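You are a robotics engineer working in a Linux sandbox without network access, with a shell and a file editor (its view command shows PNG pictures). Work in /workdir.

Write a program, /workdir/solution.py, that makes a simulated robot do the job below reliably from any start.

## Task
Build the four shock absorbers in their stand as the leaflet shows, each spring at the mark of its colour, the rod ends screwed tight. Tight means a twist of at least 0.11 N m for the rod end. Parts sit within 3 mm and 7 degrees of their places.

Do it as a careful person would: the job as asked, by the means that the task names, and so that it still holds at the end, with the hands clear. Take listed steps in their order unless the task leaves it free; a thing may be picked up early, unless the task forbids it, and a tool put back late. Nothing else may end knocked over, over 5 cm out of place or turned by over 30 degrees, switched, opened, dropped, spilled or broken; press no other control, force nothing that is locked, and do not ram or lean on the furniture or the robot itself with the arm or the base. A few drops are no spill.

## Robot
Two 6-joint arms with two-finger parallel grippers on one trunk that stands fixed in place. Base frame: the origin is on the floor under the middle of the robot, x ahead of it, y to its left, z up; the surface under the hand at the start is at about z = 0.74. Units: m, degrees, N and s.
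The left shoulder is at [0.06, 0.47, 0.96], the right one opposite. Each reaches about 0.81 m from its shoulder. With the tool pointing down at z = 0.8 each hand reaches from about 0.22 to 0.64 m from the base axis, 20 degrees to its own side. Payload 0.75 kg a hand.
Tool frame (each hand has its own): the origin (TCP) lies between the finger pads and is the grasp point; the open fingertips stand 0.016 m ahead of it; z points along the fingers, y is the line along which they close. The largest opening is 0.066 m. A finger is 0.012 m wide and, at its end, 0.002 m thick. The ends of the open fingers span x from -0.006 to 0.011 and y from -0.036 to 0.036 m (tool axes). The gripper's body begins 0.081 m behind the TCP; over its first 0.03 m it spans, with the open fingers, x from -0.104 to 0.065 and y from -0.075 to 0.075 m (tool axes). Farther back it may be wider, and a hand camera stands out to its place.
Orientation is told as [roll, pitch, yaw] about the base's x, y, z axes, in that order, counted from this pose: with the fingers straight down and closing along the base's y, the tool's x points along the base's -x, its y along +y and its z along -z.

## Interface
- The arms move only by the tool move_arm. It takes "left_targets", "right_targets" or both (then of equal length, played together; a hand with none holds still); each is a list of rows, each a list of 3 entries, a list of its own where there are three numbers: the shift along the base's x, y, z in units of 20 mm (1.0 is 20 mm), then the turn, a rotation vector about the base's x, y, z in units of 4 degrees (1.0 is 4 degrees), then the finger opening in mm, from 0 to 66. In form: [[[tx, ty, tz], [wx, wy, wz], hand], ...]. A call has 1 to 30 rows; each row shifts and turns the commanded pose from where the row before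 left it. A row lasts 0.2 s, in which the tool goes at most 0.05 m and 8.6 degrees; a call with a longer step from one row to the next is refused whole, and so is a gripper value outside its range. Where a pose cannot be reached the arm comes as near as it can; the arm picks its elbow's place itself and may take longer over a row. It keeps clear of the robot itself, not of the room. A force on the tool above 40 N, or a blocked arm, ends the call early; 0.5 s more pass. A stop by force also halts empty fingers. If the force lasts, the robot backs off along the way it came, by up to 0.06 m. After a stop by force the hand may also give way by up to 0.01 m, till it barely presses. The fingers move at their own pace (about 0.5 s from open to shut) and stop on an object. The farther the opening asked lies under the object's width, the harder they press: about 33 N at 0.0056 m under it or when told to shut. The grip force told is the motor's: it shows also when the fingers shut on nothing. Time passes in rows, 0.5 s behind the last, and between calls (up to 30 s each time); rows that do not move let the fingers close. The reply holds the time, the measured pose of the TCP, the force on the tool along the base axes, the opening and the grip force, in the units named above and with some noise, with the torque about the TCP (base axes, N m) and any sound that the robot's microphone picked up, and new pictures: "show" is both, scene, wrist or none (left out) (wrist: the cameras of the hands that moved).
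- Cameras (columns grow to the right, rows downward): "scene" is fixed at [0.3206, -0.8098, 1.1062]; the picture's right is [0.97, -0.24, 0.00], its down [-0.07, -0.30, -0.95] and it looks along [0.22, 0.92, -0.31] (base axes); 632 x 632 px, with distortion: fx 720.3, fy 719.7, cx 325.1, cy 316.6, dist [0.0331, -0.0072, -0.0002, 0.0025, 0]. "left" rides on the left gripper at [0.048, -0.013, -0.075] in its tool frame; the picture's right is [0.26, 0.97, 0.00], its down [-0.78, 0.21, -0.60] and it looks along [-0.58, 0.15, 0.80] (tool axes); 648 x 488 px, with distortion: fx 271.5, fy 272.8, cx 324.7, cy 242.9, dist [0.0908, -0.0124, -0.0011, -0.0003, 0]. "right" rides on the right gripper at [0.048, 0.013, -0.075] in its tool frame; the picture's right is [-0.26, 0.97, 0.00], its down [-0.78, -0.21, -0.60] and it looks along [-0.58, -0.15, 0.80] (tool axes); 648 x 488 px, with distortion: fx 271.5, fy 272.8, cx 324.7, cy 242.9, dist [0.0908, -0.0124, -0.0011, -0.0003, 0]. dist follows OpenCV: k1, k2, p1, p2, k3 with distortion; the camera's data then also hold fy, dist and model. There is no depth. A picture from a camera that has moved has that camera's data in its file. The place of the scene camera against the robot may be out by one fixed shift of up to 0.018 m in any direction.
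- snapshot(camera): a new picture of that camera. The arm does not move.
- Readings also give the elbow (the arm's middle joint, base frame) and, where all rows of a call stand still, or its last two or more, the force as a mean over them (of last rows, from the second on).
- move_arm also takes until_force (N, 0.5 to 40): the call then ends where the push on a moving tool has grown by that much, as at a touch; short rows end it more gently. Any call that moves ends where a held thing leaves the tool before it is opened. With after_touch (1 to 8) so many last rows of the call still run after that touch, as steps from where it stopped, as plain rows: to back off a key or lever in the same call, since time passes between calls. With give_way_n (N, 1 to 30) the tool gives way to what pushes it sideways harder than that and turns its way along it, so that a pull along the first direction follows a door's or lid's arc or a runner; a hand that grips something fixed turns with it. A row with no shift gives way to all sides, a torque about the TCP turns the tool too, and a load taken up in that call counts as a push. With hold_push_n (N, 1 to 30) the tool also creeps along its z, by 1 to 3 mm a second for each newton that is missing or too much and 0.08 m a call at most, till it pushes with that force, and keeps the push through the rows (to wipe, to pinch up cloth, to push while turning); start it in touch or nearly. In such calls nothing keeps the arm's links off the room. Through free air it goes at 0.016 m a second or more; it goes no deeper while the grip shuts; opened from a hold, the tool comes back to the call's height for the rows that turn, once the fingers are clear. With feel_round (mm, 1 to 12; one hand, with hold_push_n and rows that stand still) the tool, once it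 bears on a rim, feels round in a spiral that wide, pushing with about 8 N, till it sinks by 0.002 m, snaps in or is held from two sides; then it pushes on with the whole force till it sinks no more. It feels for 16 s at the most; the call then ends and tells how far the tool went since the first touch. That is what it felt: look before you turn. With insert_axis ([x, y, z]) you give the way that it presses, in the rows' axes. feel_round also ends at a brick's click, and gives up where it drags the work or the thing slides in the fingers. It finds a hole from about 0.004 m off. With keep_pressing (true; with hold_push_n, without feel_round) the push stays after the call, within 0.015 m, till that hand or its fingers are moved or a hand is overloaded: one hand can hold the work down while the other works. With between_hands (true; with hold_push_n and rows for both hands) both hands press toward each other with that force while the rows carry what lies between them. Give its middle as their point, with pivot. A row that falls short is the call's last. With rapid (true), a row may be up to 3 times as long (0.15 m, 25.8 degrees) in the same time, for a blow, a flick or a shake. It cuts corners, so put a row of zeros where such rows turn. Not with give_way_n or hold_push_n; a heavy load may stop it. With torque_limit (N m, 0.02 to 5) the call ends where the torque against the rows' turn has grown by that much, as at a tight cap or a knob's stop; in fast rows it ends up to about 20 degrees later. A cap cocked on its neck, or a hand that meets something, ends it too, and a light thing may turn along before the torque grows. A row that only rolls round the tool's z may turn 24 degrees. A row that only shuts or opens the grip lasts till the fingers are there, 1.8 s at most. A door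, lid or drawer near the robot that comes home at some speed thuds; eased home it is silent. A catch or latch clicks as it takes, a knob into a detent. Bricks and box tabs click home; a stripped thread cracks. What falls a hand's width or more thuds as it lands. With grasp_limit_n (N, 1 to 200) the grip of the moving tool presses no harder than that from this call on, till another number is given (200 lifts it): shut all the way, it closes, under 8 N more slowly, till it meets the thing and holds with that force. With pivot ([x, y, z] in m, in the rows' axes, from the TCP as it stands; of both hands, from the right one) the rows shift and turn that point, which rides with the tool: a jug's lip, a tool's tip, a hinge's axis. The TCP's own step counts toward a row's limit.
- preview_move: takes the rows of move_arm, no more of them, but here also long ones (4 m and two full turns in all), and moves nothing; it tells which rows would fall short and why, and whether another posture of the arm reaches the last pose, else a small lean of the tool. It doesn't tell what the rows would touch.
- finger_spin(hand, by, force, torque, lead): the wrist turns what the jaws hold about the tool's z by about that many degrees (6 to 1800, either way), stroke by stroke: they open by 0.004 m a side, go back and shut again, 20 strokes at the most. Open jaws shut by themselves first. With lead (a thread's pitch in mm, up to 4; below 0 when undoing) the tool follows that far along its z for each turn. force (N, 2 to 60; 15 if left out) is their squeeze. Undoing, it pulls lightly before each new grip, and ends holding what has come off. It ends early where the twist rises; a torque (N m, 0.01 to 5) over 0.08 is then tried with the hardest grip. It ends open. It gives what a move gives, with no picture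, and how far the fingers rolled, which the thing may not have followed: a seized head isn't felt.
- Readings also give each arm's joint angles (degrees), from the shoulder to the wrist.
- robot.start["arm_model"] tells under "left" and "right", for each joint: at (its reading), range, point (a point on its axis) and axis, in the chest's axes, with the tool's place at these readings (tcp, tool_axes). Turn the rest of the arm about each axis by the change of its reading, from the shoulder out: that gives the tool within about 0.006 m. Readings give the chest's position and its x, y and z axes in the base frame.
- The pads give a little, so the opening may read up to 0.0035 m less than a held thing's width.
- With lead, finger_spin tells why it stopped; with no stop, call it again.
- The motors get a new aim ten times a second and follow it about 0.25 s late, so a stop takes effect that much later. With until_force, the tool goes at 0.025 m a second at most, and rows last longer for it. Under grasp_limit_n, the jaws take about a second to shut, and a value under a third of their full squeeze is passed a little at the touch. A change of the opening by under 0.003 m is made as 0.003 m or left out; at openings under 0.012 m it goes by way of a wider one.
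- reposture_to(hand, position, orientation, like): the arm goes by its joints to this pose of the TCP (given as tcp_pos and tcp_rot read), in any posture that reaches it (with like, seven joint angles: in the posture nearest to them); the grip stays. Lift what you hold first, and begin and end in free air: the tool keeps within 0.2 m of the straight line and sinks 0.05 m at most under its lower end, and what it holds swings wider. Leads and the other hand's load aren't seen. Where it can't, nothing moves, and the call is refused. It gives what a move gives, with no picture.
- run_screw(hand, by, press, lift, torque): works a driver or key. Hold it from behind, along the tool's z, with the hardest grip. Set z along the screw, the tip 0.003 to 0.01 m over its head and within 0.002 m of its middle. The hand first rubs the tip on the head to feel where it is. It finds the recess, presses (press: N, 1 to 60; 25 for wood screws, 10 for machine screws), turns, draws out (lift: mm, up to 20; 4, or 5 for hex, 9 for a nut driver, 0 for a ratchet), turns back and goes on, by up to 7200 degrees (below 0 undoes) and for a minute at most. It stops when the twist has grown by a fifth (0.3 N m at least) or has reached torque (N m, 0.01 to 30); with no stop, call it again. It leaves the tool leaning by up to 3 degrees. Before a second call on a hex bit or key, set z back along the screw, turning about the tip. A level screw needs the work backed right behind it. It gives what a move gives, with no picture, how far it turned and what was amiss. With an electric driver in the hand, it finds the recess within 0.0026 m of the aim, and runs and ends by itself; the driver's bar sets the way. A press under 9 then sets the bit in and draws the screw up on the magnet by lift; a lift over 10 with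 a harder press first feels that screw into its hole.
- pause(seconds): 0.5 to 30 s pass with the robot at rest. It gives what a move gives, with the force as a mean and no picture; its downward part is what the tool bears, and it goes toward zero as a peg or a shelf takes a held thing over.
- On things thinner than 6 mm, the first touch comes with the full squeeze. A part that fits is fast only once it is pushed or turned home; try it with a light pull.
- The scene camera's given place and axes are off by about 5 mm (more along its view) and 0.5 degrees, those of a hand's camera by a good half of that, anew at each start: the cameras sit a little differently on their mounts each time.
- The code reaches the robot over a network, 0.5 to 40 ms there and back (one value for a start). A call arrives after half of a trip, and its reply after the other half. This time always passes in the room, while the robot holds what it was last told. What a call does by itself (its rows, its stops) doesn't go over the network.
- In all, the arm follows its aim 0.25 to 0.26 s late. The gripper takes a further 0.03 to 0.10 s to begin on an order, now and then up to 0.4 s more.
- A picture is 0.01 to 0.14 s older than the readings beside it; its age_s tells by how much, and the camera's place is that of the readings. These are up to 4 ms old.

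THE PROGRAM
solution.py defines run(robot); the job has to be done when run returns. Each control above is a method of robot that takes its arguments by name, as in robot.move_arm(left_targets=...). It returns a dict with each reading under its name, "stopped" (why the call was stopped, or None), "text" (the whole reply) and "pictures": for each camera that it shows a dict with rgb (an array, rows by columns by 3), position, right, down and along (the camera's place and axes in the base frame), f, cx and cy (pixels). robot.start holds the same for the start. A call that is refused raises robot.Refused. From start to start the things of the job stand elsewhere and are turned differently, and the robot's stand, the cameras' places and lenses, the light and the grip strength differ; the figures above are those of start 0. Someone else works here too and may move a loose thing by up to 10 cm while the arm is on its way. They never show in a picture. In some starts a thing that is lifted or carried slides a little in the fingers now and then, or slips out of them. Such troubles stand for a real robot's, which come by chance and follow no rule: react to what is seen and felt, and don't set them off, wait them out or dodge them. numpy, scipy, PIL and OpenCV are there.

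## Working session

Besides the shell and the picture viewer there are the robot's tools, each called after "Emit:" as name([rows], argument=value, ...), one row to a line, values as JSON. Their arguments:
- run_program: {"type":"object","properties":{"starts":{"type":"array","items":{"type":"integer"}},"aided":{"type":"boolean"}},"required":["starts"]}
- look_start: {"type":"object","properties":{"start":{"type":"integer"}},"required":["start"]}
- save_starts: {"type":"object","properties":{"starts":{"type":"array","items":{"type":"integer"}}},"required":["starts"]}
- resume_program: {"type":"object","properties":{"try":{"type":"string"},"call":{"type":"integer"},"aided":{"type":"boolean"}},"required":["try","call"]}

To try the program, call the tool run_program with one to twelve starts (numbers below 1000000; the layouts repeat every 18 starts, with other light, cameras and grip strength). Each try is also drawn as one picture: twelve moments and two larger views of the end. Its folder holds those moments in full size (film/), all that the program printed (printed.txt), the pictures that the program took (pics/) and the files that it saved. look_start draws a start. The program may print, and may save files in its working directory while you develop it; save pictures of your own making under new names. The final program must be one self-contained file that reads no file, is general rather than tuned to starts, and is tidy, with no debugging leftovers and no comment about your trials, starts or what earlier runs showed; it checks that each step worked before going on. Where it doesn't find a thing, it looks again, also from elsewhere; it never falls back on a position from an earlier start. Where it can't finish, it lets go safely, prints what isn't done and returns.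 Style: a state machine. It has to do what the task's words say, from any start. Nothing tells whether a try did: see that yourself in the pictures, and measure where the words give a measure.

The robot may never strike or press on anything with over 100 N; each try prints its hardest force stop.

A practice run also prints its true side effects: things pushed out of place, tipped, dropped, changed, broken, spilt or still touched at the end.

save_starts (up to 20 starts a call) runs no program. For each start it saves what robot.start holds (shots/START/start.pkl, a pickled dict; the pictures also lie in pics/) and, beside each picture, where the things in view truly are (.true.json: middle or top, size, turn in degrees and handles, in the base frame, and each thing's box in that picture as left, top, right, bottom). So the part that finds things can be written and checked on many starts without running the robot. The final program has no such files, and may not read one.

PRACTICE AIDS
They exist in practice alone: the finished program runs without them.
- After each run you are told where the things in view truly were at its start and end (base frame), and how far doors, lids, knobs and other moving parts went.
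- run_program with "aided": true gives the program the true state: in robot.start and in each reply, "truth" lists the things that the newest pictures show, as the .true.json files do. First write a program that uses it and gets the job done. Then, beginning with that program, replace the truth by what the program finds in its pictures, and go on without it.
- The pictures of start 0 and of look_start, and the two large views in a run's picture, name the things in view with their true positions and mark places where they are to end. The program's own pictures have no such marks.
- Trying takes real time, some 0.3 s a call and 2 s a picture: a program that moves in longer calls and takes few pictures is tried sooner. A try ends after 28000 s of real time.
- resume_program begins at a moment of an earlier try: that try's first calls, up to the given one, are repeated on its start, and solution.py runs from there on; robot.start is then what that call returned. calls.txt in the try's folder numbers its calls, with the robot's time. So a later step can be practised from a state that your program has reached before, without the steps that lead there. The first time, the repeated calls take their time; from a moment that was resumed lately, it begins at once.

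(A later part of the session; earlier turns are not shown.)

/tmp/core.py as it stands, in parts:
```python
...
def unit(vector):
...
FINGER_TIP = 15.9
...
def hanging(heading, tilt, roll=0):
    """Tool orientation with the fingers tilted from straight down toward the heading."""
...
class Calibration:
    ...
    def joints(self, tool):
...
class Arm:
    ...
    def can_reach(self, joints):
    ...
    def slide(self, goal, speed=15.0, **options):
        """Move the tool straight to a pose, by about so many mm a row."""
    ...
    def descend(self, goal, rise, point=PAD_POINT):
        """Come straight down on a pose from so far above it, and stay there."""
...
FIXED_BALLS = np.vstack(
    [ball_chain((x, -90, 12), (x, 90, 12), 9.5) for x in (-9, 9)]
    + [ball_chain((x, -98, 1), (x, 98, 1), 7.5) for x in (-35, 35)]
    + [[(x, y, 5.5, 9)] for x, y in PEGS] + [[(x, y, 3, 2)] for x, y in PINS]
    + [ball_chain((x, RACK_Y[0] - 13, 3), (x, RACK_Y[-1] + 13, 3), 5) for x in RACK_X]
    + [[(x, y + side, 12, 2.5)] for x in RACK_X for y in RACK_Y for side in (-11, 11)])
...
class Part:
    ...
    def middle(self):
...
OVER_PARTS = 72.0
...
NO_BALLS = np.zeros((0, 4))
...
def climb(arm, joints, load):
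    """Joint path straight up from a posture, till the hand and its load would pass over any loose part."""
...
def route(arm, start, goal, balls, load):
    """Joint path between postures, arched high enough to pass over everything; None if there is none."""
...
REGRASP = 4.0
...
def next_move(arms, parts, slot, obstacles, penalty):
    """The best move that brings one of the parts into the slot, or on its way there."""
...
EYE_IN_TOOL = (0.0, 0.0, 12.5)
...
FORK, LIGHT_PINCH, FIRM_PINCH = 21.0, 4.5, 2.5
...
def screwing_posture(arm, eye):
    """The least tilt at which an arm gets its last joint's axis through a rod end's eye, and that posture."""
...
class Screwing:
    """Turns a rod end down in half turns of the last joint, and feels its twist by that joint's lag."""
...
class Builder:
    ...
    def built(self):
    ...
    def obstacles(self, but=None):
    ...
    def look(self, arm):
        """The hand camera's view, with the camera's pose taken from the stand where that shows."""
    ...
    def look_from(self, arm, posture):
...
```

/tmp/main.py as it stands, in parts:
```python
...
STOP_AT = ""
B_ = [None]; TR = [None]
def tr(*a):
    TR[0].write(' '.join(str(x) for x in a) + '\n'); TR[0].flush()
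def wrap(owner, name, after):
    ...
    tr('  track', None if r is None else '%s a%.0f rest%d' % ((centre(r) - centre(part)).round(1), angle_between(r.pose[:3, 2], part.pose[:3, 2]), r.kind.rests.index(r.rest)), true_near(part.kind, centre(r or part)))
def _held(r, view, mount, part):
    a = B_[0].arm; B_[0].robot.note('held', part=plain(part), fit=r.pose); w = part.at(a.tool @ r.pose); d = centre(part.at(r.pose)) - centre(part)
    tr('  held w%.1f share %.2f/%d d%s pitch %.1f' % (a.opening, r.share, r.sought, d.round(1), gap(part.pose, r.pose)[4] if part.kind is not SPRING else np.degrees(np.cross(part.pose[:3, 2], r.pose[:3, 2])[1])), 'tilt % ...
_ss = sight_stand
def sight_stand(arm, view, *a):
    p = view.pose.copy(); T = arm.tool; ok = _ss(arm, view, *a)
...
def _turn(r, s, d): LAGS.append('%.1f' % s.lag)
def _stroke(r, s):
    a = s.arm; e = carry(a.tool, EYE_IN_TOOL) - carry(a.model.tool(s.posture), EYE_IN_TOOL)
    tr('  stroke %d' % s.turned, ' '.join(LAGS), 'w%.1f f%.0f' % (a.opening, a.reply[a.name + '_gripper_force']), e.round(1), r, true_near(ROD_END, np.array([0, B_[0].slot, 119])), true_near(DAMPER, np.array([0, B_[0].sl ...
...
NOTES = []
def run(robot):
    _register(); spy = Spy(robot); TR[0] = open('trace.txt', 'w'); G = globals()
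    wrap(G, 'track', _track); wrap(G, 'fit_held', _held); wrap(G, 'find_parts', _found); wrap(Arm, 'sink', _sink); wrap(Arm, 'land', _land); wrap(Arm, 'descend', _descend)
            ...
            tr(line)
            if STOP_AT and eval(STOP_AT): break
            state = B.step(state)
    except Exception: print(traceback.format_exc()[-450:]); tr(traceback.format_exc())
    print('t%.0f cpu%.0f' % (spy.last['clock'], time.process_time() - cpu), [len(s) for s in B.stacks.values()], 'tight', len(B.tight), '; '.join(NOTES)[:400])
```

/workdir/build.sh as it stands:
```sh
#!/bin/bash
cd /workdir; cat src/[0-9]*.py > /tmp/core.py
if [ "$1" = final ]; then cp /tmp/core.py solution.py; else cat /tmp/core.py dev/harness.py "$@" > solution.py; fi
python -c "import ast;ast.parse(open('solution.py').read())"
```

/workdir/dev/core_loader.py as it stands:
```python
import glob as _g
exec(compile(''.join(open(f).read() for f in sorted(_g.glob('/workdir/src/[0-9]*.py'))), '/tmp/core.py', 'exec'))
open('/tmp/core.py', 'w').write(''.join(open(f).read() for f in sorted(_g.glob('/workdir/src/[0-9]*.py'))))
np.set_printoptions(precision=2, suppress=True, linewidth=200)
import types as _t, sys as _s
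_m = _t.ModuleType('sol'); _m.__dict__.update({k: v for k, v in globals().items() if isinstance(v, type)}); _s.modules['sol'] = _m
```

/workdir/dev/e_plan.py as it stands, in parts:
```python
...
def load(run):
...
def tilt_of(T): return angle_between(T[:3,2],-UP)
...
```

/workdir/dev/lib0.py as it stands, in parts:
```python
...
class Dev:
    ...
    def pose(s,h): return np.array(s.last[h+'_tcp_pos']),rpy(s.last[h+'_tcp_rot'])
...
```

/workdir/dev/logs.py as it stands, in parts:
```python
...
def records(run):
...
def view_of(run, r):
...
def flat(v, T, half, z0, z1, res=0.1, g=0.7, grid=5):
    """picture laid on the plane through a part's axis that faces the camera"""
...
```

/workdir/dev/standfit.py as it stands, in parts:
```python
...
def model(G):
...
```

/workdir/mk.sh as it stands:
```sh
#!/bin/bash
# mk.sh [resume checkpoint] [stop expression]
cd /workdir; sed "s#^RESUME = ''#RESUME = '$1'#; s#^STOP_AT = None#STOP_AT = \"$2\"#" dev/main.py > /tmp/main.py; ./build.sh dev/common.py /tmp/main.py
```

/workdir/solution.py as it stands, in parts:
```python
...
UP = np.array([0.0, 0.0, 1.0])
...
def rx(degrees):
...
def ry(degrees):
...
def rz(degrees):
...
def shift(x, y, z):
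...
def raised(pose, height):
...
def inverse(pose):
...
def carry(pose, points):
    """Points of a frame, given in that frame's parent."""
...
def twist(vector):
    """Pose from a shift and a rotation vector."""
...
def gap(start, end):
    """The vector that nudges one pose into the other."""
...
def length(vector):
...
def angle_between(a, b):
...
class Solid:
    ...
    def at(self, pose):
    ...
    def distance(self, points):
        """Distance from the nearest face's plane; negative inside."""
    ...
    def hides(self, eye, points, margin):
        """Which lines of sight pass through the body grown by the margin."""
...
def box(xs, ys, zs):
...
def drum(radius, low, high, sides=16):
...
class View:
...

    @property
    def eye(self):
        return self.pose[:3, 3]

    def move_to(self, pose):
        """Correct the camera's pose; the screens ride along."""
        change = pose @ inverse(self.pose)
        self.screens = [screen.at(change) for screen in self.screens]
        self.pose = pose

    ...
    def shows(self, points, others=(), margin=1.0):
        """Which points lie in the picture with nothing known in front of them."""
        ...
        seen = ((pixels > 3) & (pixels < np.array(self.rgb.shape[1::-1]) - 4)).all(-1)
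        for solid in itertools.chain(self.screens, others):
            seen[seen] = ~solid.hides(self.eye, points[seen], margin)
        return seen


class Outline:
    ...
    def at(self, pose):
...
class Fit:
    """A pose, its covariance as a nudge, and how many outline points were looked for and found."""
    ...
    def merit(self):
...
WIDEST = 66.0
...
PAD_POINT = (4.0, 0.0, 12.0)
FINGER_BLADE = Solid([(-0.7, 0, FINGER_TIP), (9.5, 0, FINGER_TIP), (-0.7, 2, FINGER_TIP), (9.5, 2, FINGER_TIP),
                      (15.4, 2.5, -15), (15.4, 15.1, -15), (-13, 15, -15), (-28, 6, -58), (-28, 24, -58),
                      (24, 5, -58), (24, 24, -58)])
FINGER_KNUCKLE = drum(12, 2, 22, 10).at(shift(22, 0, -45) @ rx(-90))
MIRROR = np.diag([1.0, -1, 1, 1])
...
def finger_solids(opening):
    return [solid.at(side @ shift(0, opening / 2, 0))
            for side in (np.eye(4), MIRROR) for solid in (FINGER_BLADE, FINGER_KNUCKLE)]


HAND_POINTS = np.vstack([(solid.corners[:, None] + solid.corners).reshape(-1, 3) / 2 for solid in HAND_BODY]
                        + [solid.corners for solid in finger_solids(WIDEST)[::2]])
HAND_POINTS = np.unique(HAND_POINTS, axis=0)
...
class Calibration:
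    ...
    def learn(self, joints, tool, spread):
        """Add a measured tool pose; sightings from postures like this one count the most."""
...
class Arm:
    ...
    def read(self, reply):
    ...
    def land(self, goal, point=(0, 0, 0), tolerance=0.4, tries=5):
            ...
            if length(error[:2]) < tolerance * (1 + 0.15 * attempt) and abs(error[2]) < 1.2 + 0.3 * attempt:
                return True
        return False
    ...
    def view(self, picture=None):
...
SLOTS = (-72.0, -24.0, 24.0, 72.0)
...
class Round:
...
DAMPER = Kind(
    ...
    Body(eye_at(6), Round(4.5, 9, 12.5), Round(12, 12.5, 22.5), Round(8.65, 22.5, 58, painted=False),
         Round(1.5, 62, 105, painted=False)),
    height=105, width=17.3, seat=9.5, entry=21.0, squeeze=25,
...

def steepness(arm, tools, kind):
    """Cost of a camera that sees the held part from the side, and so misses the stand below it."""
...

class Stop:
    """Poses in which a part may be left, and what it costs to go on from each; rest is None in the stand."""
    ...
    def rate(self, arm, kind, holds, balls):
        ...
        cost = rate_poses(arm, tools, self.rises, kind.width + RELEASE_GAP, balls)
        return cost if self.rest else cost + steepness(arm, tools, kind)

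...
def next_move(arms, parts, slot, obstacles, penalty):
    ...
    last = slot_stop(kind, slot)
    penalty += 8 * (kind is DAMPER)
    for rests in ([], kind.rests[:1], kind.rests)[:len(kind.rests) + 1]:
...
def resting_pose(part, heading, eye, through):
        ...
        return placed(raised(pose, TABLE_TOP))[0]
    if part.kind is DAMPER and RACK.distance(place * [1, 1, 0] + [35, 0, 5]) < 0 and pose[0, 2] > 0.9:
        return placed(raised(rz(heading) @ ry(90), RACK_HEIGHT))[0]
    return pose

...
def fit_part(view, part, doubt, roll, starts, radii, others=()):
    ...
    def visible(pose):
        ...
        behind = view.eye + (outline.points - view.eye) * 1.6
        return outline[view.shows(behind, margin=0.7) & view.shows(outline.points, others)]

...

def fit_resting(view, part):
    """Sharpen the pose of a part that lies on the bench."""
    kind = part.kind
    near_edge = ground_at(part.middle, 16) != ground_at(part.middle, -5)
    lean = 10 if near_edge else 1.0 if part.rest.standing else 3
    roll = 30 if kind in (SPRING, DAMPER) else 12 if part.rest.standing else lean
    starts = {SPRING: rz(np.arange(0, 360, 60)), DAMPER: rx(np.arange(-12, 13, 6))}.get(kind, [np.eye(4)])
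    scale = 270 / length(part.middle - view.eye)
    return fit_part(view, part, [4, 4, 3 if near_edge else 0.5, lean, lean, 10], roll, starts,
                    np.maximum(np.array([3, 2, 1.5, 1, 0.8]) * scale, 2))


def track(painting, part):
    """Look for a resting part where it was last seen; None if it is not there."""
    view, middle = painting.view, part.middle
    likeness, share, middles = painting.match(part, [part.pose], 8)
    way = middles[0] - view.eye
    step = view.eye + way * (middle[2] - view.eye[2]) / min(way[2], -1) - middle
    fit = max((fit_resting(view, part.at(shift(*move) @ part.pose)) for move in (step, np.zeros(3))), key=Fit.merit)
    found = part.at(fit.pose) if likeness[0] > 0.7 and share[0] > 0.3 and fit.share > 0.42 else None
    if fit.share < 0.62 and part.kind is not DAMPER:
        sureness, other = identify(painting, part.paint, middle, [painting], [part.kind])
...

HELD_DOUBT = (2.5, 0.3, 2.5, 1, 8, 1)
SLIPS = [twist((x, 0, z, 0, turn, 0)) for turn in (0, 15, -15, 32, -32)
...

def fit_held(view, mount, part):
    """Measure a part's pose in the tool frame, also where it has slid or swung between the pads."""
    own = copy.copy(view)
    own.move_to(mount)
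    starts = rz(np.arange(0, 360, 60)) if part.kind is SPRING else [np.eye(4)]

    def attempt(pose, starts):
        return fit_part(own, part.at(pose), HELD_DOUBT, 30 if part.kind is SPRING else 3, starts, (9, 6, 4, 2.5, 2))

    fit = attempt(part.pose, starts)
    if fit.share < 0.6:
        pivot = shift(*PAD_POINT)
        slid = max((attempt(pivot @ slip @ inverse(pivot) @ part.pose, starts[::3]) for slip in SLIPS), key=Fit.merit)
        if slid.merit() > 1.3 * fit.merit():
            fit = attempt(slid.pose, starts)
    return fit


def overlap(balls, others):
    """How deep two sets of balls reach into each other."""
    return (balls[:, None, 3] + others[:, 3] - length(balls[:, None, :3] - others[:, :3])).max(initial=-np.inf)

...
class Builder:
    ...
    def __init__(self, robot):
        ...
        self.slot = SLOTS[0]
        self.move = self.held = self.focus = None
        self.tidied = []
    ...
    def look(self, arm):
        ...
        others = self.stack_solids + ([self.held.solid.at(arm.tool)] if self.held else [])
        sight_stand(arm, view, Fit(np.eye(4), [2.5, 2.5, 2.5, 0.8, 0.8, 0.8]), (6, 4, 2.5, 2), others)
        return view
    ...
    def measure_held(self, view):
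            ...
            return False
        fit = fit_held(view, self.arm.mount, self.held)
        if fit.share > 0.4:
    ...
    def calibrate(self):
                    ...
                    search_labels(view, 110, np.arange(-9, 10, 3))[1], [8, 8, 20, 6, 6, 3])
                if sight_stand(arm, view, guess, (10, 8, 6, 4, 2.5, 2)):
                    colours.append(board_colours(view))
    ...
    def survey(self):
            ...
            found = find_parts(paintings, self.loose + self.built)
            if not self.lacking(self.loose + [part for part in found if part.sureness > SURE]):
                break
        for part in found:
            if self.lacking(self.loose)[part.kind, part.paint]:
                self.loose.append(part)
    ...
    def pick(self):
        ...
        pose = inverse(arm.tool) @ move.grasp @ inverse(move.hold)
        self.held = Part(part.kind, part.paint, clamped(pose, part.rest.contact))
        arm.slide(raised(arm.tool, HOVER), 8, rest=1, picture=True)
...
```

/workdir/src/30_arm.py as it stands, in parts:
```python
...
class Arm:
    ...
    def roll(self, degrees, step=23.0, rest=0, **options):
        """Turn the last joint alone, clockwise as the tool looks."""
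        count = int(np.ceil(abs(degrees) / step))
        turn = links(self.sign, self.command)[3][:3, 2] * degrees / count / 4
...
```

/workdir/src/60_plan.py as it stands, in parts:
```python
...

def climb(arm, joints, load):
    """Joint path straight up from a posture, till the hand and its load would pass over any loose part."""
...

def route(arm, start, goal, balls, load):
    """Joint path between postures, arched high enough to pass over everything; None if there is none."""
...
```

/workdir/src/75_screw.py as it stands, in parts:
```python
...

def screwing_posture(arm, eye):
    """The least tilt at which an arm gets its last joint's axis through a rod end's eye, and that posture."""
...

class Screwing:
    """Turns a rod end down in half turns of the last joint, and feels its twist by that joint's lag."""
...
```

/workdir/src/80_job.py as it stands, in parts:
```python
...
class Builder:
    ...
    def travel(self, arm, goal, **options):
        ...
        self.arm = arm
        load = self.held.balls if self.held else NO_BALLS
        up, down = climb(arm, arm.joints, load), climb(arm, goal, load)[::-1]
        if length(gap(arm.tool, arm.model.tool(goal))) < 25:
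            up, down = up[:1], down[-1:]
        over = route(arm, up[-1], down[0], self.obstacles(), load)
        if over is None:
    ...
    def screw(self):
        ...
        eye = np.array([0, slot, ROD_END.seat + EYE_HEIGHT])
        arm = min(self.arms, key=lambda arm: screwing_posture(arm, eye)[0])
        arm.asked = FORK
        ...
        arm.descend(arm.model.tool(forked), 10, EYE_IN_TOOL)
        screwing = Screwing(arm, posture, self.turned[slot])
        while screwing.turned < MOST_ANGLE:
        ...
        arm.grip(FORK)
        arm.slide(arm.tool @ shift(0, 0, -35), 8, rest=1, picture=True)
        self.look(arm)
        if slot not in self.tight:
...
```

View /tmp/a.png

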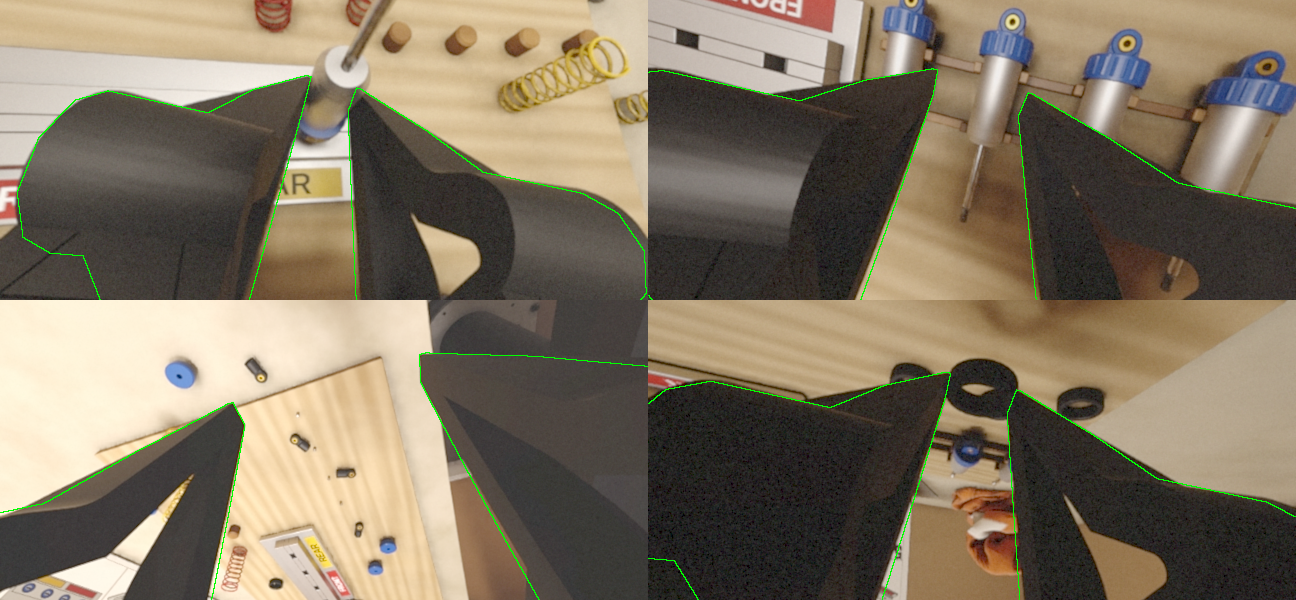

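```bash
cd /workdir; export OMP_NUM_THREADS=1 OPENBLAS_NUM_THREADS=1; cat > dev/ed.py <<'E'
import glob
def sub(old, new, count=1):
    hits = [p for p in sorted(glob.glob('/workdir/src/*.py')) + ['/workdir/dev/main.py'] if old in open(p).read()]
    assert len(hits) == 1, (len(hits), old)
    s = open(hits[0]).read(); assert count == 0 or s.count(old) == count, (s.count(old), old)
    open(hits[0], 'w').write(s.replace(old, new))
def between(start, end, new):
    hits = [p for p in sorted(glob.glob('/workdir/src/*.py')) + ['/workdir/dev/main.py'] if start in open(p).read()]
    assert len(hits) == 1, (len(hits), start)
    s = open(hits[0]).read(); i = s.index(start); j = s.index(end, i) if end else len(s)
    open(hits[0], 'w').write(s[:i] + new + s[j:])
E
python - <<'E'
exec(open('/workdir/dev/ed.py').read())
sub("FINGER_KNUCKLE = drum(12, 2, 22, 10).at(shift(22, 0, -45) @ rx(-90))", "FINGER_KNUCKLE = drum(10.5, 6.3, 28.5, 12).at(shift(16.2, 0, -48) @ rx(-90))\nFINGER_ROOT = box((-20, 20), (12, 45), (-62, -54))")
sub("for solid in (FINGER_BLADE, FINGER_KNUCKLE)]", "for solid in (FINGER_BLADE, FINGER_KNUCKLE, FINGER_ROOT)]")
sub("finger_solids(WIDEST)[::2]])", "finger_solids(WIDEST)[::3]])")
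sub("""        for solid in itertools.chain(self.screens, others):
            seen[seen] = ~solid.hides(self.eye, points[seen], margin)""", """        for solid, room in [(solid, 0.7) for solid in self.screens] + [(solid, margin) for solid in others]:
            seen[seen] = ~solid.hides(self.eye, points[seen], room)""")
sub("view.shows(behind, margin=0.7)", "view.shows(behind)")
between("def sight_stand(", None, '''def sight_stand(arm, view, guess, radii, least, others=()):
    """Take the camera's pose from the stand's edges, if at least so many points show, and teach it to the arm."""
    fit = fit_stand(view, guess, radii, others)
    change = gap(guess.pose, fit.pose)
    if fit.found < least or fit.share < 0.4 or change @ np.linalg.solve(guess.spread, change) > 16:
        return False
    tool = inverse(fit.pose) @ view.pose @ inverse(arm.mount)
    lever = np.eye(6)
    lever[:3, 3:] = np.radians(np.cross(np.eye(3), tool[:3, 3])).T
    arm.model.learn(arm.joints, tool, 4 * lever @ fit.spread @ lever.T)
    view.move_to(arm.tool @ arm.mount)
    return True

''')
sub("""        sight_stand(arm, view, Fit(np.eye(4), [2.5, 2.5, 2.5, 0.8, 0.8, 0.8]), (6, 4, 2.5, 2), others)""",
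"""        over_stand = STAND_PLATE.distance(arm.tool[:3, 3] * [1, 1, 0]) < 5
        sight_stand(arm, view, Fit(np.eye(4), [2, 2, 1.5, 0.6, 0.6, 0.6]), (6, 4, 2.5, 2), 30 if over_stand else 160, others)""")
sub("sight_stand(arm, view, guess, (10, 8, 6, 4, 2.5, 2))", "sight_stand(arm, view, guess, (10, 8, 6, 4, 2.5, 2), 100)")
sub("""         Round(1.5, 62, 105, painted=False)),""", """         Round(6.2, 58, 62, painted=False), Round(1.8, 62, 105, painted=False)),""")
sub("""    if part.kind is DAMPER and RACK.distance(place * [1, 1, 0] + [35, 0, 5]) < 0 and pose[0, 2] > 0.9:
        return placed(raised(rz(heading) @ ry(90), RACK_HEIGHT))[0]
    return pose""", """    return placed(raised(ry(90), RACK_HEIGHT))[0] if part.at(pose).racked else pose""")
sub("""    @property
    def balls(self):
        return balls_at(self.pose, self.kind.balls)""", """    @property
    def racked(self):
        \"\"\"Whether this is a damper in the rack, which holds it level and square with its eye flat.\"\"\"
        body = carry(self.pose, 45 * UP) * [1, 1, 0]
        return self.kind is DAMPER and RACK.distance(body) < 1 and self.pose[0, 2] > 0.98

    @property
    def balls(self):
        return balls_at(self.pose, self.kind.balls)""")
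between("def fit_resting(", "def track(", '''def fit_resting(view, part):
    """Sharpen the pose of a part that lies on the bench."""
    kind = part.kind
    radii = np.maximum(np.array([3, 2, 1.5, 1, 0.8]) * 270 / length(part.middle - view.eye), 2)
    if part.racked:
        square = part.at(ry(90))
        square = square.at(shift(*(part.middle - square.middle)) @ square.pose)
        return fit_part(view, square, [3, 3, 0.7, 0.2, 0.2, 0.3], 0.2, [np.eye(4)], radii)
    near_edge = ground_at(part.middle, 16) != ground_at(part.middle, -5)
    lean = 10 if near_edge else 1.0 if part.rest.standing else 2
    roll = 30 if kind in (SPRING, DAMPER) else 12 if part.rest.standing else lean
    starts = [np.eye(4)]
    if kind is SPRING:
        starts = rz(np.arange(0, 360, 60))
    elif kind is DAMPER:
        upright = inverse(part.pose)[:3, 2]
        starts = [twist(np.r_[0, 0, 0, turn * upright]) @ rz(spun) for turn in (0, -6, 6) for spun in range(0, 180, 45)]
    return fit_part(view, part, [4, 4, 3 if near_edge else 0.5, lean, lean, 10], roll, starts, radii)


''')
between("HELD_DOUBT =", "SLIPS =", "FIRM_DOUBT, SLID_DOUBT = (1.2, 0.25, 1.2, 0.7, 1.2, 0.7), (2.5, 0.3, 2.5, 1, 8, 1)\n")
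between("def fit_held(", "def overlap(", '''def fit_held(view, mount, part):
    """Measure a part's pose in the tool frame, and whether it has slid or swung between the pads."""
    own = copy.copy(view)
    own.move_to(mount)
    starts = rz(np.arange(0, 360, 60)) if part.kind is SPRING else [np.eye(4)]

    def attempt(pose, doubt, starts):
        roll = 30 if part.kind is SPRING else 0.5 if part.kind is DAMPER else 3
        return fit_part(own, part.at(pose), doubt, roll, starts, (9, 6, 4, 2.5, 2))

    firm, slid = (attempt(part.pose, doubt, starts) for doubt in (FIRM_DOUBT, SLID_DOUBT))
    if max(firm.share, slid.share) < 0.6:
        pivot = shift(*PAD_POINT)
        far = max((attempt(pivot @ slip @ inverse(pivot) @ part.pose, SLID_DOUBT, starts[::3]) for slip in SLIPS),
                  key=Fit.merit)
        if far.merit() > 1.3 * slid.merit():
            slid = attempt(far.pose, SLID_DOUBT, starts)
    return (slid, True) if slid.merit() > 1.25 * firm.merit() and slid.share > 0.5 else (firm, False)


''')
between("        fit = fit_held(view, self.arm.mount, self.held)", "        return True", '''        fit, slid = fit_held(view, self.arm.mount, self.held.at(self.anchor))
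        if slid:
            self.anchor = fit.pose
        if fit.share > 0.35:
            self.held = self.held.at(fit.pose)
''')
sub("""        self.held = Part(part.kind, part.paint, clamped(pose, part.rest.contact))""", """        self.anchor = clamped(pose, part.rest.contact)
        self.held = Part(part.kind, part.paint, self.anchor)""")
sub("self.move = self.held = self.focus = None", "self.move = self.held = self.anchor = self.focus = None")
between("def steepness(", "class Stop", '''def poor_sight(arm, tools, kind):
    """Cost of the camera's line of sight: a damper is best measured from the side, the others from above."""
    sight = carry(tools, [PAD_POINT]) - carry(tools, [arm.mount[:3, 3]])
    slope = angle_between(sight[..., 0, :], -UP)
    return np.maximum(75 - slope, 0) / 5 if kind is DAMPER else np.minimum(slope / 45, 1.5) ** 2


''')
sub("cost + steepness(arm, tools, kind)", "cost + poor_sight(arm, tools, kind)")
sub("penalty += 8 * (kind is DAMPER)", "penalty += 20 * (kind is DAMPER)")
sub("""            if not self.lacking(self.loose + [part for part in found if part.sureness > SURE]):""", """            if not self.lacking(self.loose + [part for part in found if part.sureness > SURE - 0.04]):""")
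sub("""            if self.lacking(self.loose)[part.kind, part.paint]:""", """            if self.lacking(self.loose)[part.kind, part.paint] or part.sureness > SURE + 0.05:""")
# harness
sub("def _held(r, view, mount, part):\n", "def _held(r, view, mount, part):\n    r, slid = r\n")
sub("'tilt %.1f' % w.tilt,", "'tilt %.1f' % w.tilt, 'SLID' * slid,")
sub("""            if STOP_AT and eval(STOP_AT): break""", """            if STOP_AT and eval(STOP_AT): break
            if len(NOTES) >= MOST_SETBACKS: break
            if ONLY and state is State.CHOOSE and not B.abandoned:
                pick = ONLY[int(os.getcwd().split('start')[-1]) % len(ONLY)] if 'start' in os.getcwd() else ONLY[int(spy.start['left_tcp_pos'][0] * 1e4) % len(ONLY)]
                B.abandoned = {s: 'dev' for i, s in enumerate(SLOTS) if i not in pick}; B.tidied = [p.middle for p in B.loose]; tr(os.getcwd())""")
sub("B_ = [None]; TR = [None]", "B_ = [None]; TR = [None]; T0 = [0]\nMOST_SETBACKS, MINUTES, ONLY = 3, 28, [(0,), (1,), (2,), (3,)]")
sub("def tr(*a):\n", "class TimeUp(BaseException): pass\ndef tr(*a):\n    if time.time() - T0[0] > 60 * MINUTES: T0[0] += 1e6; raise TimeUp()\n")
sub("_register(); spy = Spy(robot);", "_register(); T0[0] = time.time(); spy = Spy(robot);")
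sub("    except Exception: print(", "    except TimeUp: print('time up')\n    except Exception: print(")
E
grep -n "time.time\|getcwd" solution.py | head -3; sed -n 1,200p dev/e_plan.py | cut -c1-200
```

```text
exec(open('/workdir/dev/logs.py').read())
import time
KN={k.name:k for k in KINDS}
class Dummy:
    start={h+k:v for h in('left','right') for k,v in(('_tcp_pos',[.35,0,1]),('_tcp_rot',[0,0,0]),('_grip_width',.066),('_joint angles',[0]*7))}
def load(run):
    R=records(run); arms=[]
    for h in ('left','right'):
        a=Arm(Dummy,h,np.eye(4)); a.model=[r for r in R if r['kind']=='model' and r['hand']==h][0]['model']; a.joints=PARKED.copy(); arms.append(a)
    parts=[]
    for n,paint,pose,ri in pickle.load(open(run+'/found.pkl','rb')):
        k=KN[n]
        if sum(p.kind is k and p.paint==paint for p in parts)<4//len(k.paints):
            parts.append(Part(k,paint,pose,k.rests[ri]))
    return arms,parts
def tilt_of(T): return angle_between(T[:3,2],-UP)
def job(run):
    arms,loose=load(run); built=[]; out=[]; t0=time.time(); short=[]
    def balls(but=None): return np.vstack([FIXED_BALLS]+[p.balls for p in loose+built if p is not but])
    def do(m):
        loose.remove(m.part); new=Part(m.part.kind,m.part.paint,m.goal,m.stop.rest); T=m.goal@m.hold; p=m.part
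        short.append('%s%s%.0f'%(m.arm.name[0],'~' if m.stop.rest else '',m.cost))
        if len(sys.argv)>1: print(p.kind.name,m.arm.name,'%.1f'%m.cost,p.middle.round(),int(p.tilt),'pick tilt %.0f up%d bank %.2f'%(tilt_of(m.grasp),m.grasp[2,0]>0,m.grasp[2,1]),m.opening,'put %.0f u
        (loose if m.stop.rest else built).append(new); return not m.stop.rest
    for p in list(loose):
        i=KINDS.index(p.kind)
        fut=np.vstack([FIXED_BALLS]+[Part(k,'',shift(0,y,k.seat)).balls for k in KINDS[:i+1] for y in SLOTS]+[o.balls for o in loose if KINDS.index(o.kind)>i])
        if ease_of_taking(arms,p,fut)>max(ease_of_taking(arms,p,balls(p)),2)+4:
            m=move_aside(arms,p,balls)
            if np.isfinite(m.cost): do(m)
            else: out.append('STRANDED %s %s'%(p.kind.name,p.middle.round()))
    short.append('|')
    for kind in KINDS:
        for slot in SLOTS:
            paint=kind.paints[0] if slot>0 else kind.paints[-1]
            for n in range(5):
                C=[p for p in loose if p.kind is kind and p.paint==paint]
                if not C: out.append('missing'); break
                m=next_move(arms,C,slot,balls,REGRASP*(1+n))
                if not np.isfinite(m.cost):
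                    out.append('NOPLAN %s %s %s'%(kind.name,slot,[(p.middle.round(),int(p.tilt)) for p in C])); short.append('X'); loose.remove(C[0]); built.append(Part(kind,paint,shift(0,slot,kind.se
                if do(m): break
        short.append('|')
    return run[-3:]+' %.0fs '%(time.time()-t0)+' '.join(short)+' '+' ; '.join(out)
if __name__=='__main__':
    runs=[r for r in sorted(glob.glob('/workdir/runs/03[34]_start*')) if len(sys.argv)<2 or r[-3:] in sys.argv[1:]]
    import multiprocessing as mp
    _m.job=job; job.__module__='sol'
    for o in mp.Pool(2).imap(job,runs): print(o,flush=True)Traceback (most recent call last):
  File "<stdin>", line 9, in <module>
  File "<string>", line 9, in between
AssertionError: (2, 'def sight_stand(')
```

```bash
cd /workdir; export OMP_NUM_THREADS=1 OPENBLAS_NUM_THREADS=1; python - <<'E'
exec(open('/workdir/dev/ed.py').read())
between("def sight_stand(arm, view, guess", None, '''def sight_stand(arm, view, guess, radii, least, others=()):
    """Take the camera's pose from the stand's edges, if at least so many points show, and teach it to the arm."""
    fit = fit_stand(view, guess, radii, others)
    change = gap(guess.pose, fit.pose)
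    if fit.found < least or fit.share < 0.4 or change @ np.linalg.solve(guess.spread, change) > 16:
        return False
    tool = inverse(fit.pose) @ view.pose @ inverse(arm.mount)
    lever = np.eye(6)
    lever[:3, 3:] = np.radians(np.cross(np.eye(3), tool[:3, 3])).T
    arm.model.learn(arm.joints, tool, 4 * lever @ fit.spread @ lever.T)
    view.move_to(arm.tool @ arm.mount)
    return True

''')
sub("""        sight_stand(arm, view, Fit(np.eye(4), [2.5, 2.5, 2.5, 0.8, 0.8, 0.8]), (6, 4, 2.5, 2), others)""",
"""        over_stand = STAND_PLATE.distance(arm.tool[:3, 3] * [1, 1, 0]) < 5
        sight_stand(arm, view, Fit(np.eye(4), [2, 2, 1.5, 0.6, 0.6, 0.6]), (6, 4, 2.5, 2), 30 if over_stand else 160, others)""")
sub("sight_stand(arm, view, guess, (10, 8, 6, 4, 2.5, 2))", "sight_stand(arm, view, guess, (10, 8, 6, 4, 2.5, 2), 100)")
sub("""         Round(1.5, 62, 105, painted=False)),""", """         Round(6.2, 58, 62, painted=False), Round(1.8, 62, 105, painted=False)),""")
sub("""    if part.kind is DAMPER and RACK.distance(place * [1, 1, 0] + [35, 0, 5]) < 0 and pose[0, 2] > 0.9:
        return placed(raised(rz(heading) @ ry(90), RACK_HEIGHT))[0]
    return pose""", """    return placed(raised(ry(90), RACK_HEIGHT))[0] if part.at(pose).racked else pose""")
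sub("""    @property
    def balls(self):
        return balls_at(self.pose, self.kind.balls)""", """    @property
    def racked(self):
        \"\"\"Whether this is a damper in the rack, which holds it level and square with its eye flat.\"\"\"
        body = carry(self.pose, 45 * UP) * [1, 1, 0]
        return self.kind is DAMPER and RACK.distance(body) < 1 and self.pose[0, 2] > 0.98

    @property
    def balls(self):
        return balls_at(self.pose, self.kind.balls)""")
between("def fit_resting(", "def track(", '''def fit_resting(view, part):
    """Sharpen the pose of a part that lies on the bench."""
    kind = part.kind
    radii = np.maximum(np.array([3, 2, 1.5, 1, 0.8]) * 270 / length(part.middle - view.eye), 2)
    if part.racked:
        square = part.at(ry(90))
        square = square.at(shift(*(part.middle - square.middle)) @ square.pose)
        return fit_part(view, square, [3, 3, 0.7, 0.2, 0.2, 0.3], 0.2, [np.eye(4)], radii)
    near_edge = ground_at(part.middle, 16) != ground_at(part.middle, -5)
    lean = 10 if near_edge else 1.0 if part.rest.standing else 2
    roll = 30 if kind in (SPRING, DAMPER) else 12 if part.rest.standing else lean
    starts = [np.eye(4)]
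    if kind is SPRING:
        starts = rz(np.arange(0, 360, 60))
    elif kind is DAMPER:
        upright = inverse(part.pose)[:3, 2]
        starts = [twist(np.r_[0, 0, 0, turn * upright]) @ rz(spun) for turn in (0, -6, 6) for spun in range(0, 180, 45)]
    return fit_part(view, part, [4, 4, 3 if near_edge else 0.5, lean, lean, 10], roll, starts, radii)


''')
between("HELD_DOUBT =", "SLIPS =", "FIRM_DOUBT, SLID_DOUBT = (1.2, 0.25, 1.2, 0.7, 1.2, 0.7), (2.5, 0.3, 2.5, 1, 8, 1)\n")
between("def fit_held(", "def overlap(", '''def fit_held(view, mount, part):
    """Measure a part's pose in the tool frame, and whether it has slid or swung between the pads."""
    own = copy.copy(view)
    own.move_to(mount)
    starts = rz(np.arange(0, 360, 60)) if part.kind is SPRING else [np.eye(4)]

    def attempt(pose, doubt, starts):
        roll = 30 if part.kind is SPRING else 0.5 if part.kind is DAMPER else 3
        return fit_part(own, part.at(pose), doubt, roll, starts, (9, 6, 4, 2.5, 2))

    firm, slid = (attempt(part.pose, doubt, starts) for doubt in (FIRM_DOUBT, SLID_DOUBT))
    if max(firm.share, slid.share) < 0.6:
        pivot = shift(*PAD_POINT)
        far = max((attempt(pivot @ slip @ inverse(pivot) @ part.pose, SLID_DOUBT, starts[::3]) for slip in SLIPS),
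                  key=Fit.merit)
        if far.merit() > 1.3 * slid.merit():
            slid = attempt(far.pose, SLID_DOUBT, starts)
    return (slid, True) if slid.merit() > 1.25 * firm.merit() and slid.share > 0.5 else (firm, False)


''')
between("        fit = fit_held(view, self.arm.mount, self.held)", "        return True", '''        fit, slid = fit_held(view, self.arm.mount, self.held.at(self.anchor))
        if slid:
            self.anchor = fit.pose
        if fit.share > 0.35:
            self.held = self.held.at(fit.pose)
''')
sub("""        self.held = Part(part.kind, part.paint, clamped(pose, part.rest.contact))""", """        self.anchor = clamped(pose, part.rest.contact)
        self.held = Part(part.kind, part.paint, self.anchor)""")
sub("self.move = self.held = self.focus = None", "self.move = self.held = self.anchor = self.focus = None")
between("def steepness(", "class Stop", '''def poor_sight(arm, tools, kind):
    """Cost of the camera's line of sight: a damper is best measured from the side, the others from above."""
    sight = carry(tools, [PAD_POINT]) - carry(tools, [arm.mount[:3, 3]])
    slope = angle_between(sight[..., 0, :], -UP)
    return np.maximum(75 - slope, 0) / 5 if kind is DAMPER else np.minimum(slope / 45, 1.5) ** 2


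''')
sub("cost + steepness(arm, tools, kind)", "cost + poor_sight(arm, tools, kind)")
sub("penalty += 8 * (kind is DAMPER)", "penalty += 20 * (kind is DAMPER)")
sub("""            if not self.lacking(self.loose + [part for part in found if part.sureness > SURE]):""", """            if not self.lacking(self.loose + [part for part in found if part.sureness > SURE - 0.04]):""")
sub("""            if self.lacking(self.loose)[part.kind, part.paint]:""", """            if self.lacking(self.loose)[part.kind, part.paint] or part.sureness > SURE + 0.05:""")
# harness
sub("def _held(r, view, mount, part):\n", "def _held(r, view, mount, part):\n    r, slid = r\n")
sub("'tilt %.1f' % w.tilt,", "'tilt %.1f' % w.tilt, 'SLID' * slid,")
sub("""            if STOP_AT and eval(STOP_AT): break""", """            if STOP_AT and eval(STOP_AT): break
            if len(NOTES) >= MOST_SETBACKS: break
            if ONLY and state is State.CHOOSE and not B.abandoned:
                pick = ONLY[int(os.getcwd().split('start')[-1]) % len(ONLY)] if 'start' in os.getcwd() else ONLY[int(spy.start['left_tcp_pos'][0] * 1e4) % len(ONLY)]
                B.abandoned = {s: 'dev' for i, s in enumerate(SLOTS) if i not in pick}; B.tidied = [p.middle for p in B.loose]; tr(os.getcwd())""")
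sub("B_ = [None]; TR = [None]", "B_ = [None]; TR = [None]; T0 = [0]\nMOST_SETBACKS, MINUTES, ONLY = 3, 28, [(0,), (1,), (2,), (3,)]")
sub("def tr(*a):\n", "class TimeUp(BaseException): pass\ndef tr(*a):\n    if time.time() - T0[0] > 60 * MINUTES or (B_[0] and B_[0].robot.last['clock'] - T0[1] > 33 * MINUTES): T0[:] = [1e12, 1e12]; raise TimeUp()\n")
sub("_register(); spy = Spy(robot);", "_register(); T0[:] = [time.time(), robot.start['clock']]; spy = Spy(robot);")
sub("    except Exception: print(", "    except TimeUp: print('time up')\n    except Exception: print(")
E
cat > /tmp/v.py <<'E'
exec(open('/workdir/dev/e_plan.py').read().split("def job")[0])
for run in ('108','110','111','124'):
    arms,loose=load(glob.glob('/workdir/runs/03[34]_start'+run)[0]); built=[]
    def balls(but=None): return np.vstack([FIXED_BALLS]+[p.balls for p in loose+built if p is not but])
    for slot in SLOTS:
        m=next_move(arms,[p for p in loose if p.kind is DAMPER],slot,balls,REGRASP); T=m.goal@m.hold
        print(run,slot,m.arm.name,'%.1f'%m.cost,m.part.middle.round(),'pick %.0f%s put %.0f%s'%(tilt_of(m.grasp), 'ua'[int(m.grasp[2, 0] > 0)], tilt_of(T), 'ua'[int(T[2, 0] > 0)]),m.stop.rest is None, m.arm.model.joints(T).round())
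        loose.remove(m.part); built.append(Part(DAMPER,'',m.goal))
E
python /tmp/v.py
cat > /tmp/v2.py <<'E'
exec(open('/workdir/dev/logs.py').read())
run='runs/035_start0'; R=records(run); S=[r['S'] for r in R if r['kind']=='stand'][0]; V={r['n']:r for r in R if r['kind']=='view'}
v=view_of(run,V[70]); p=Part(DAMPER,'blue',shift(2.8,182.5,17)@ry(90)@shift(0,0,-52.5),DAMPER.rests[0]); print(p.racked)
f=fit_resting(v,p); print(f.share,carry(f.pose,(0,0,52.5)),np.sqrt(np.diag(f.spread)))
g=[r for r in R if r['kind']=='held' and r['n']==77][0]
for n in (77,78,84,92):
  if n in V:
    T=inverse(V[77]['tool'])@shift(1.8,184,49.3)@ry(90.7)@shift(0,0,-52.5); T=clamped(T,43)
    f,s=fit_held(view_of(run,V[n]),V[n]['mount'],Part(DAMPER,'blue',T)); print(n,f.share,s,gap(T@shift(0,0,43),f.pose@shift(0,0,43)),np.sqrt(np.diag(f.spread)))
E
python /tmp/v2.py
```

```text
108 -72.0 left 4.1 [-36. 182.  17.] pick 27a put 62u True [ 64.  63.  56. -78.  48. 107.]
108 -24.0 left 4.6 [-36. 230.  17.] pick 18a put 70u True [ 65.  62.  63. -87.  60. 122.]
108 24.0 left 8.0 [-37. 134.  17.] pick 30a put 63u True [  57.   46.   92. -108.   39.  137.]
108 72.0 left 2.0 [-36. 278.  17.] pick 18a put 70u True [  59.   49.   93. -102.   56.  142.]
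110 -72.0 left 2.6 [-38. 184.  17.] pick 33a put 59u True [ 71.  61.  56. -73.  56. 105.]
110 -24.0 left 2.3 [-38. 135.  17.] pick 26a put 63u True [ 70.  54.  74. -84.  55. 120.]
110 24.0 left 3.1 [-39. 231.  17.] pick 26a put 63u True [ 69.  50.  84. -84.  57. 126.]
110 72.0 left 3.5 [-38. 279.  17.] pick 26a put 62u True [ 66.  43.  98. -92.  52. 135.]
111 -72.0 left 1.5 [-38. 136.  17.] pick 33a put 55u True [ 67.  52.  73. -69.  53. 111.]
111 -24.0 left 2.4 [-38. 183.  17.] pick 40a put 52u True [ 64.  45.  87. -72.  47. 115.]
111 24.0 left 2.6 [-38. 231.  17.] pick 34a put 52u True [ 60.  38. 101. -84.  41. 124.]
111 72.0 left 2.2 [-38. 280.  17.] pick 18a put 70u True [  62.   42.  110. -105.   60.  152.]
124 -72.0 left 2.9 [-36. 184.  17.] pick 26a put 65u True [ 64.  60.  64. -81.  57. 114.]
124 -24.0 left 1.6 [-36. 134.  17.] pick 18a put 70u True [ 62.  53.  82. -97.  56. 131.]
124 24.0 left 2.0 [-36. 230.  17.] pick 18a put 69u True [  59.   49.   93. -102.   56.  138.]
124 72.0 left 2.4 [-35. 278.  17.] pick 18a put 69u True [  56.   44.  105. -110.   55.  147.]
True
0.6540084388185654 [  4.52 181.38  16.05] [0.06 0.06 0.29 0.2  0.19 0.06]
77 0.6336633663366337 False [-0.42  0.14  2.42 -0.01 -0.64  0.05] [0.08 0.06 0.28 0.43 0.26 0.21]
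78 0.7611940298507462 False [-0.7   0.07  1.76 -0.06  0.57  0.15] [0.07 0.05 0.21 0.44 0.28 0.21]
```

```bash
cd /workdir; export OMP_NUM_THREADS=1 OPENBLAS_NUM_THREADS=1; python - <<'E'
exec(open('/workdir/dev/ed.py').read())
between("def climb(", "def route(", '''def climb(arm, joints, balls, load):
    """Joint path straight up from a posture, till the hand and its load would pass over the parts round about."""
    tool = arm.model.tool(joints)
    lowest = balls_at(tool, np.vstack([load, [(4, 0, FINGER_TIP, 5)]])) @ [0, 0, 1, -1]
    near = length(balls[:, :2] - carry(tool, PAD_POINT)[:2]) < 30
    level = (balls[near] @ [0, 0, 1, 1] + 5).max(initial=OVER_PARTS)
    path = arm.model.joints(np.array([raised(tool, rise) for rise in np.arange(0, max(level - lowest.min(), 1), 4)]))
    fine = arm.can_reach(path) & (abs(np.diff(path, axis=0, prepend=path[:1])).max(1) < 15)
    return np.vstack([joints, path[1:][np.logical_and.accumulate(fine[1:])]])


''')
sub("""        load = self.held.balls if self.held else NO_BALLS
        up, down = climb(arm, arm.joints, load), climb(arm, goal, load)[::-1]""", """        balls, load = self.obstacles(), self.held.balls if self.held else NO_BALLS
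        up, down = climb(arm, arm.joints, balls, load), climb(arm, goal, balls, load)[::-1]""")
sub("over = route(arm, up[-1], down[0], self.obstacles(), load)", "over = route(arm, up[-1], down[0], balls, load)")
sub("count = int(np.ceil(abs(degrees) / step))", "count = int(abs(degrees) / step) + 1")
between("def screwing_posture(", "class Screwing", '''def least_tilt(arm, eye):
    """The tool's pose with its axis through a rod end's eye, as upright as the arm's reach allows."""
    toward = eye - arm.model.shoulder
    tilts = np.arange(0, 41)
    tools = shift(*eye) @ hanging(np.degrees(np.arctan2(toward[1], toward[0])), tilts) @ shift(*-np.array(EYE_IN_TOOL))
    elbows = arm.model.joints(raised(tools, 12))[:, 2]
    return tools[np.argmax((elbows > np.where(tilts < 8, 34, 27)) | (tilts == tilts[-1]))]


def forked(arm, eye, hole):
    """The posture in which the jaws close on the flats of an eye whose hole points the given way."""
    posture = arm.model.joints(least_tilt(arm, eye))
    postures = np.c_[np.tile(posture[:5], (180, 1)), np.arange(-90.0, 90)]
    return postures[np.argmax(abs(unit(arm.model.tool(postures)[:, :2, 1]) @ hole[:2]))]


''')
between("        arm = min(self.arms, key=lambda arm: screwing_posture(arm, eye)[0])", "        screwing = Screwing(", '''        arm = min(self.arms, key=lambda arm: least_tilt(arm, eye)[2, 2])
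        arm.asked = FORK
        for height in (40, 18):
            self.look_from(arm, forked(arm, eye + height * UP, rod_end.pose[:3, 0]))
        posture = forked(arm, eye, rod_end.pose[:3, 0])
        arm.descend(arm.model.tool(posture), 10, EYE_IN_TOOL)
''')
sub("""        arm.slide(arm.tool @ shift(0, 0, -35), 8, rest=1, picture=True)
        self.look(arm)""", """        arm.slide(raised(arm.tool, 15), 5)
        self.look_from(arm, np.r_[forked(arm, eye + 30 * UP, rod_end.pose[:3, 0])[:5], arm.joints[5]])""")
sub("def _stroke(r, s):\n    a = s.arm;", "def _stroke(r, s):\n    a = s.arm; s.turned < 200 and tr('  posture', a.name, a.joints.round(), 'tilt %.0f' % tilt_of(a.tool));")
E
cat > /tmp/v.py <<'E'
exec(open('/workdir/dev/e_plan.py').read().split("def job")[0])
for run in ('108','110','111','124'):
    arms,loose=load(glob.glob('/workdir/runs/03[34]_start'+run)[0])
    for slot in SLOTS:
        eye=np.array([0,slot,129.5]); arm=min(arms,key=lambda a:least_tilt(a,eye)[2,2])
        print(run,slot,arm.name,[(int(tilt_of(arm.model.tool(q))),q.round().astype(int).tolist()) for q in (forked(arm,eye+h*UP,np.array([1,0,0])) for h in(0,40))])
E
python /tmp/v.py; ./mk.sh
```

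```text
108 -72.0 right [(5, [44, 54, 37, -2, 87, -45]), (7, [44, 51, 34, -2, 90, -45])]
108 -24.0 right [(13, [47, 56, 33, -2, 80, -43]), (16, [47, 52, 35, -2, 80, -43])]
108 24.0 left [(7, [46, 55, 34, 0, 84, -42]), (10, [46, 51, 35, 0, 84, -43])]
108 72.0 left [(0, [42, 54, 37, 0, 91, -45]), (3, [42, 48, 40, 0, 89, -45])]
110 -72.0 right [(0, [47, 45, 52, 2, 81, -41]), (0, [47, 44, 46, 2, 88, -41])]
110 -24.0 right [(3, [50, 52, 39, 2, 83, -38]), (6, [50, 48, 39, 2, 84, -38])]
110 24.0 left [(0, [51, 51, 41, -3, 86, -41]), (1, [51, 49, 38, -3, 89, -41])]
110 72.0 left [(0, [48, 41, 60, -3, 77, -44]), (0, [48, 39, 55, -3, 84, -44])]
111 -72.0 right [(5, [51, 53, 37, -1, 85, -39]), (7, [51, 51, 34, -1, 88, -39])]
111 -24.0 left [(0, [49, 52, 39, 0, 89, -41]), (2, [49, 48, 39, 0, 90, -41])]
111 24.0 left [(0, [45, 41, 59, 0, 80, -44]), (0, [45, 40, 53, 0, 87, -44])]
111 72.0 left [(0, [42, 34, 72, 0, 74, -48]), (0, [42, 32, 68, 0, 81, -48])]
124 -72.0 right [(10, [48, 57, 31, -2, 80, -44]), (13, [48, 53, 32, -2, 80, -44])]
124 -24.0 left [(7, [46, 55, 34, -1, 84, -45]), (10, [46, 51, 35, -1, 84, -46])]
124 24.0 left [(0, [42, 53, 37, -1, 91, -48]), (3, [42, 48, 40, -1, 89, -48])]
124 72.0 left [(0, [38, 43, 56, -1, 82, -52]), (0, [38, 42, 50, -1, 89, -52])]
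```

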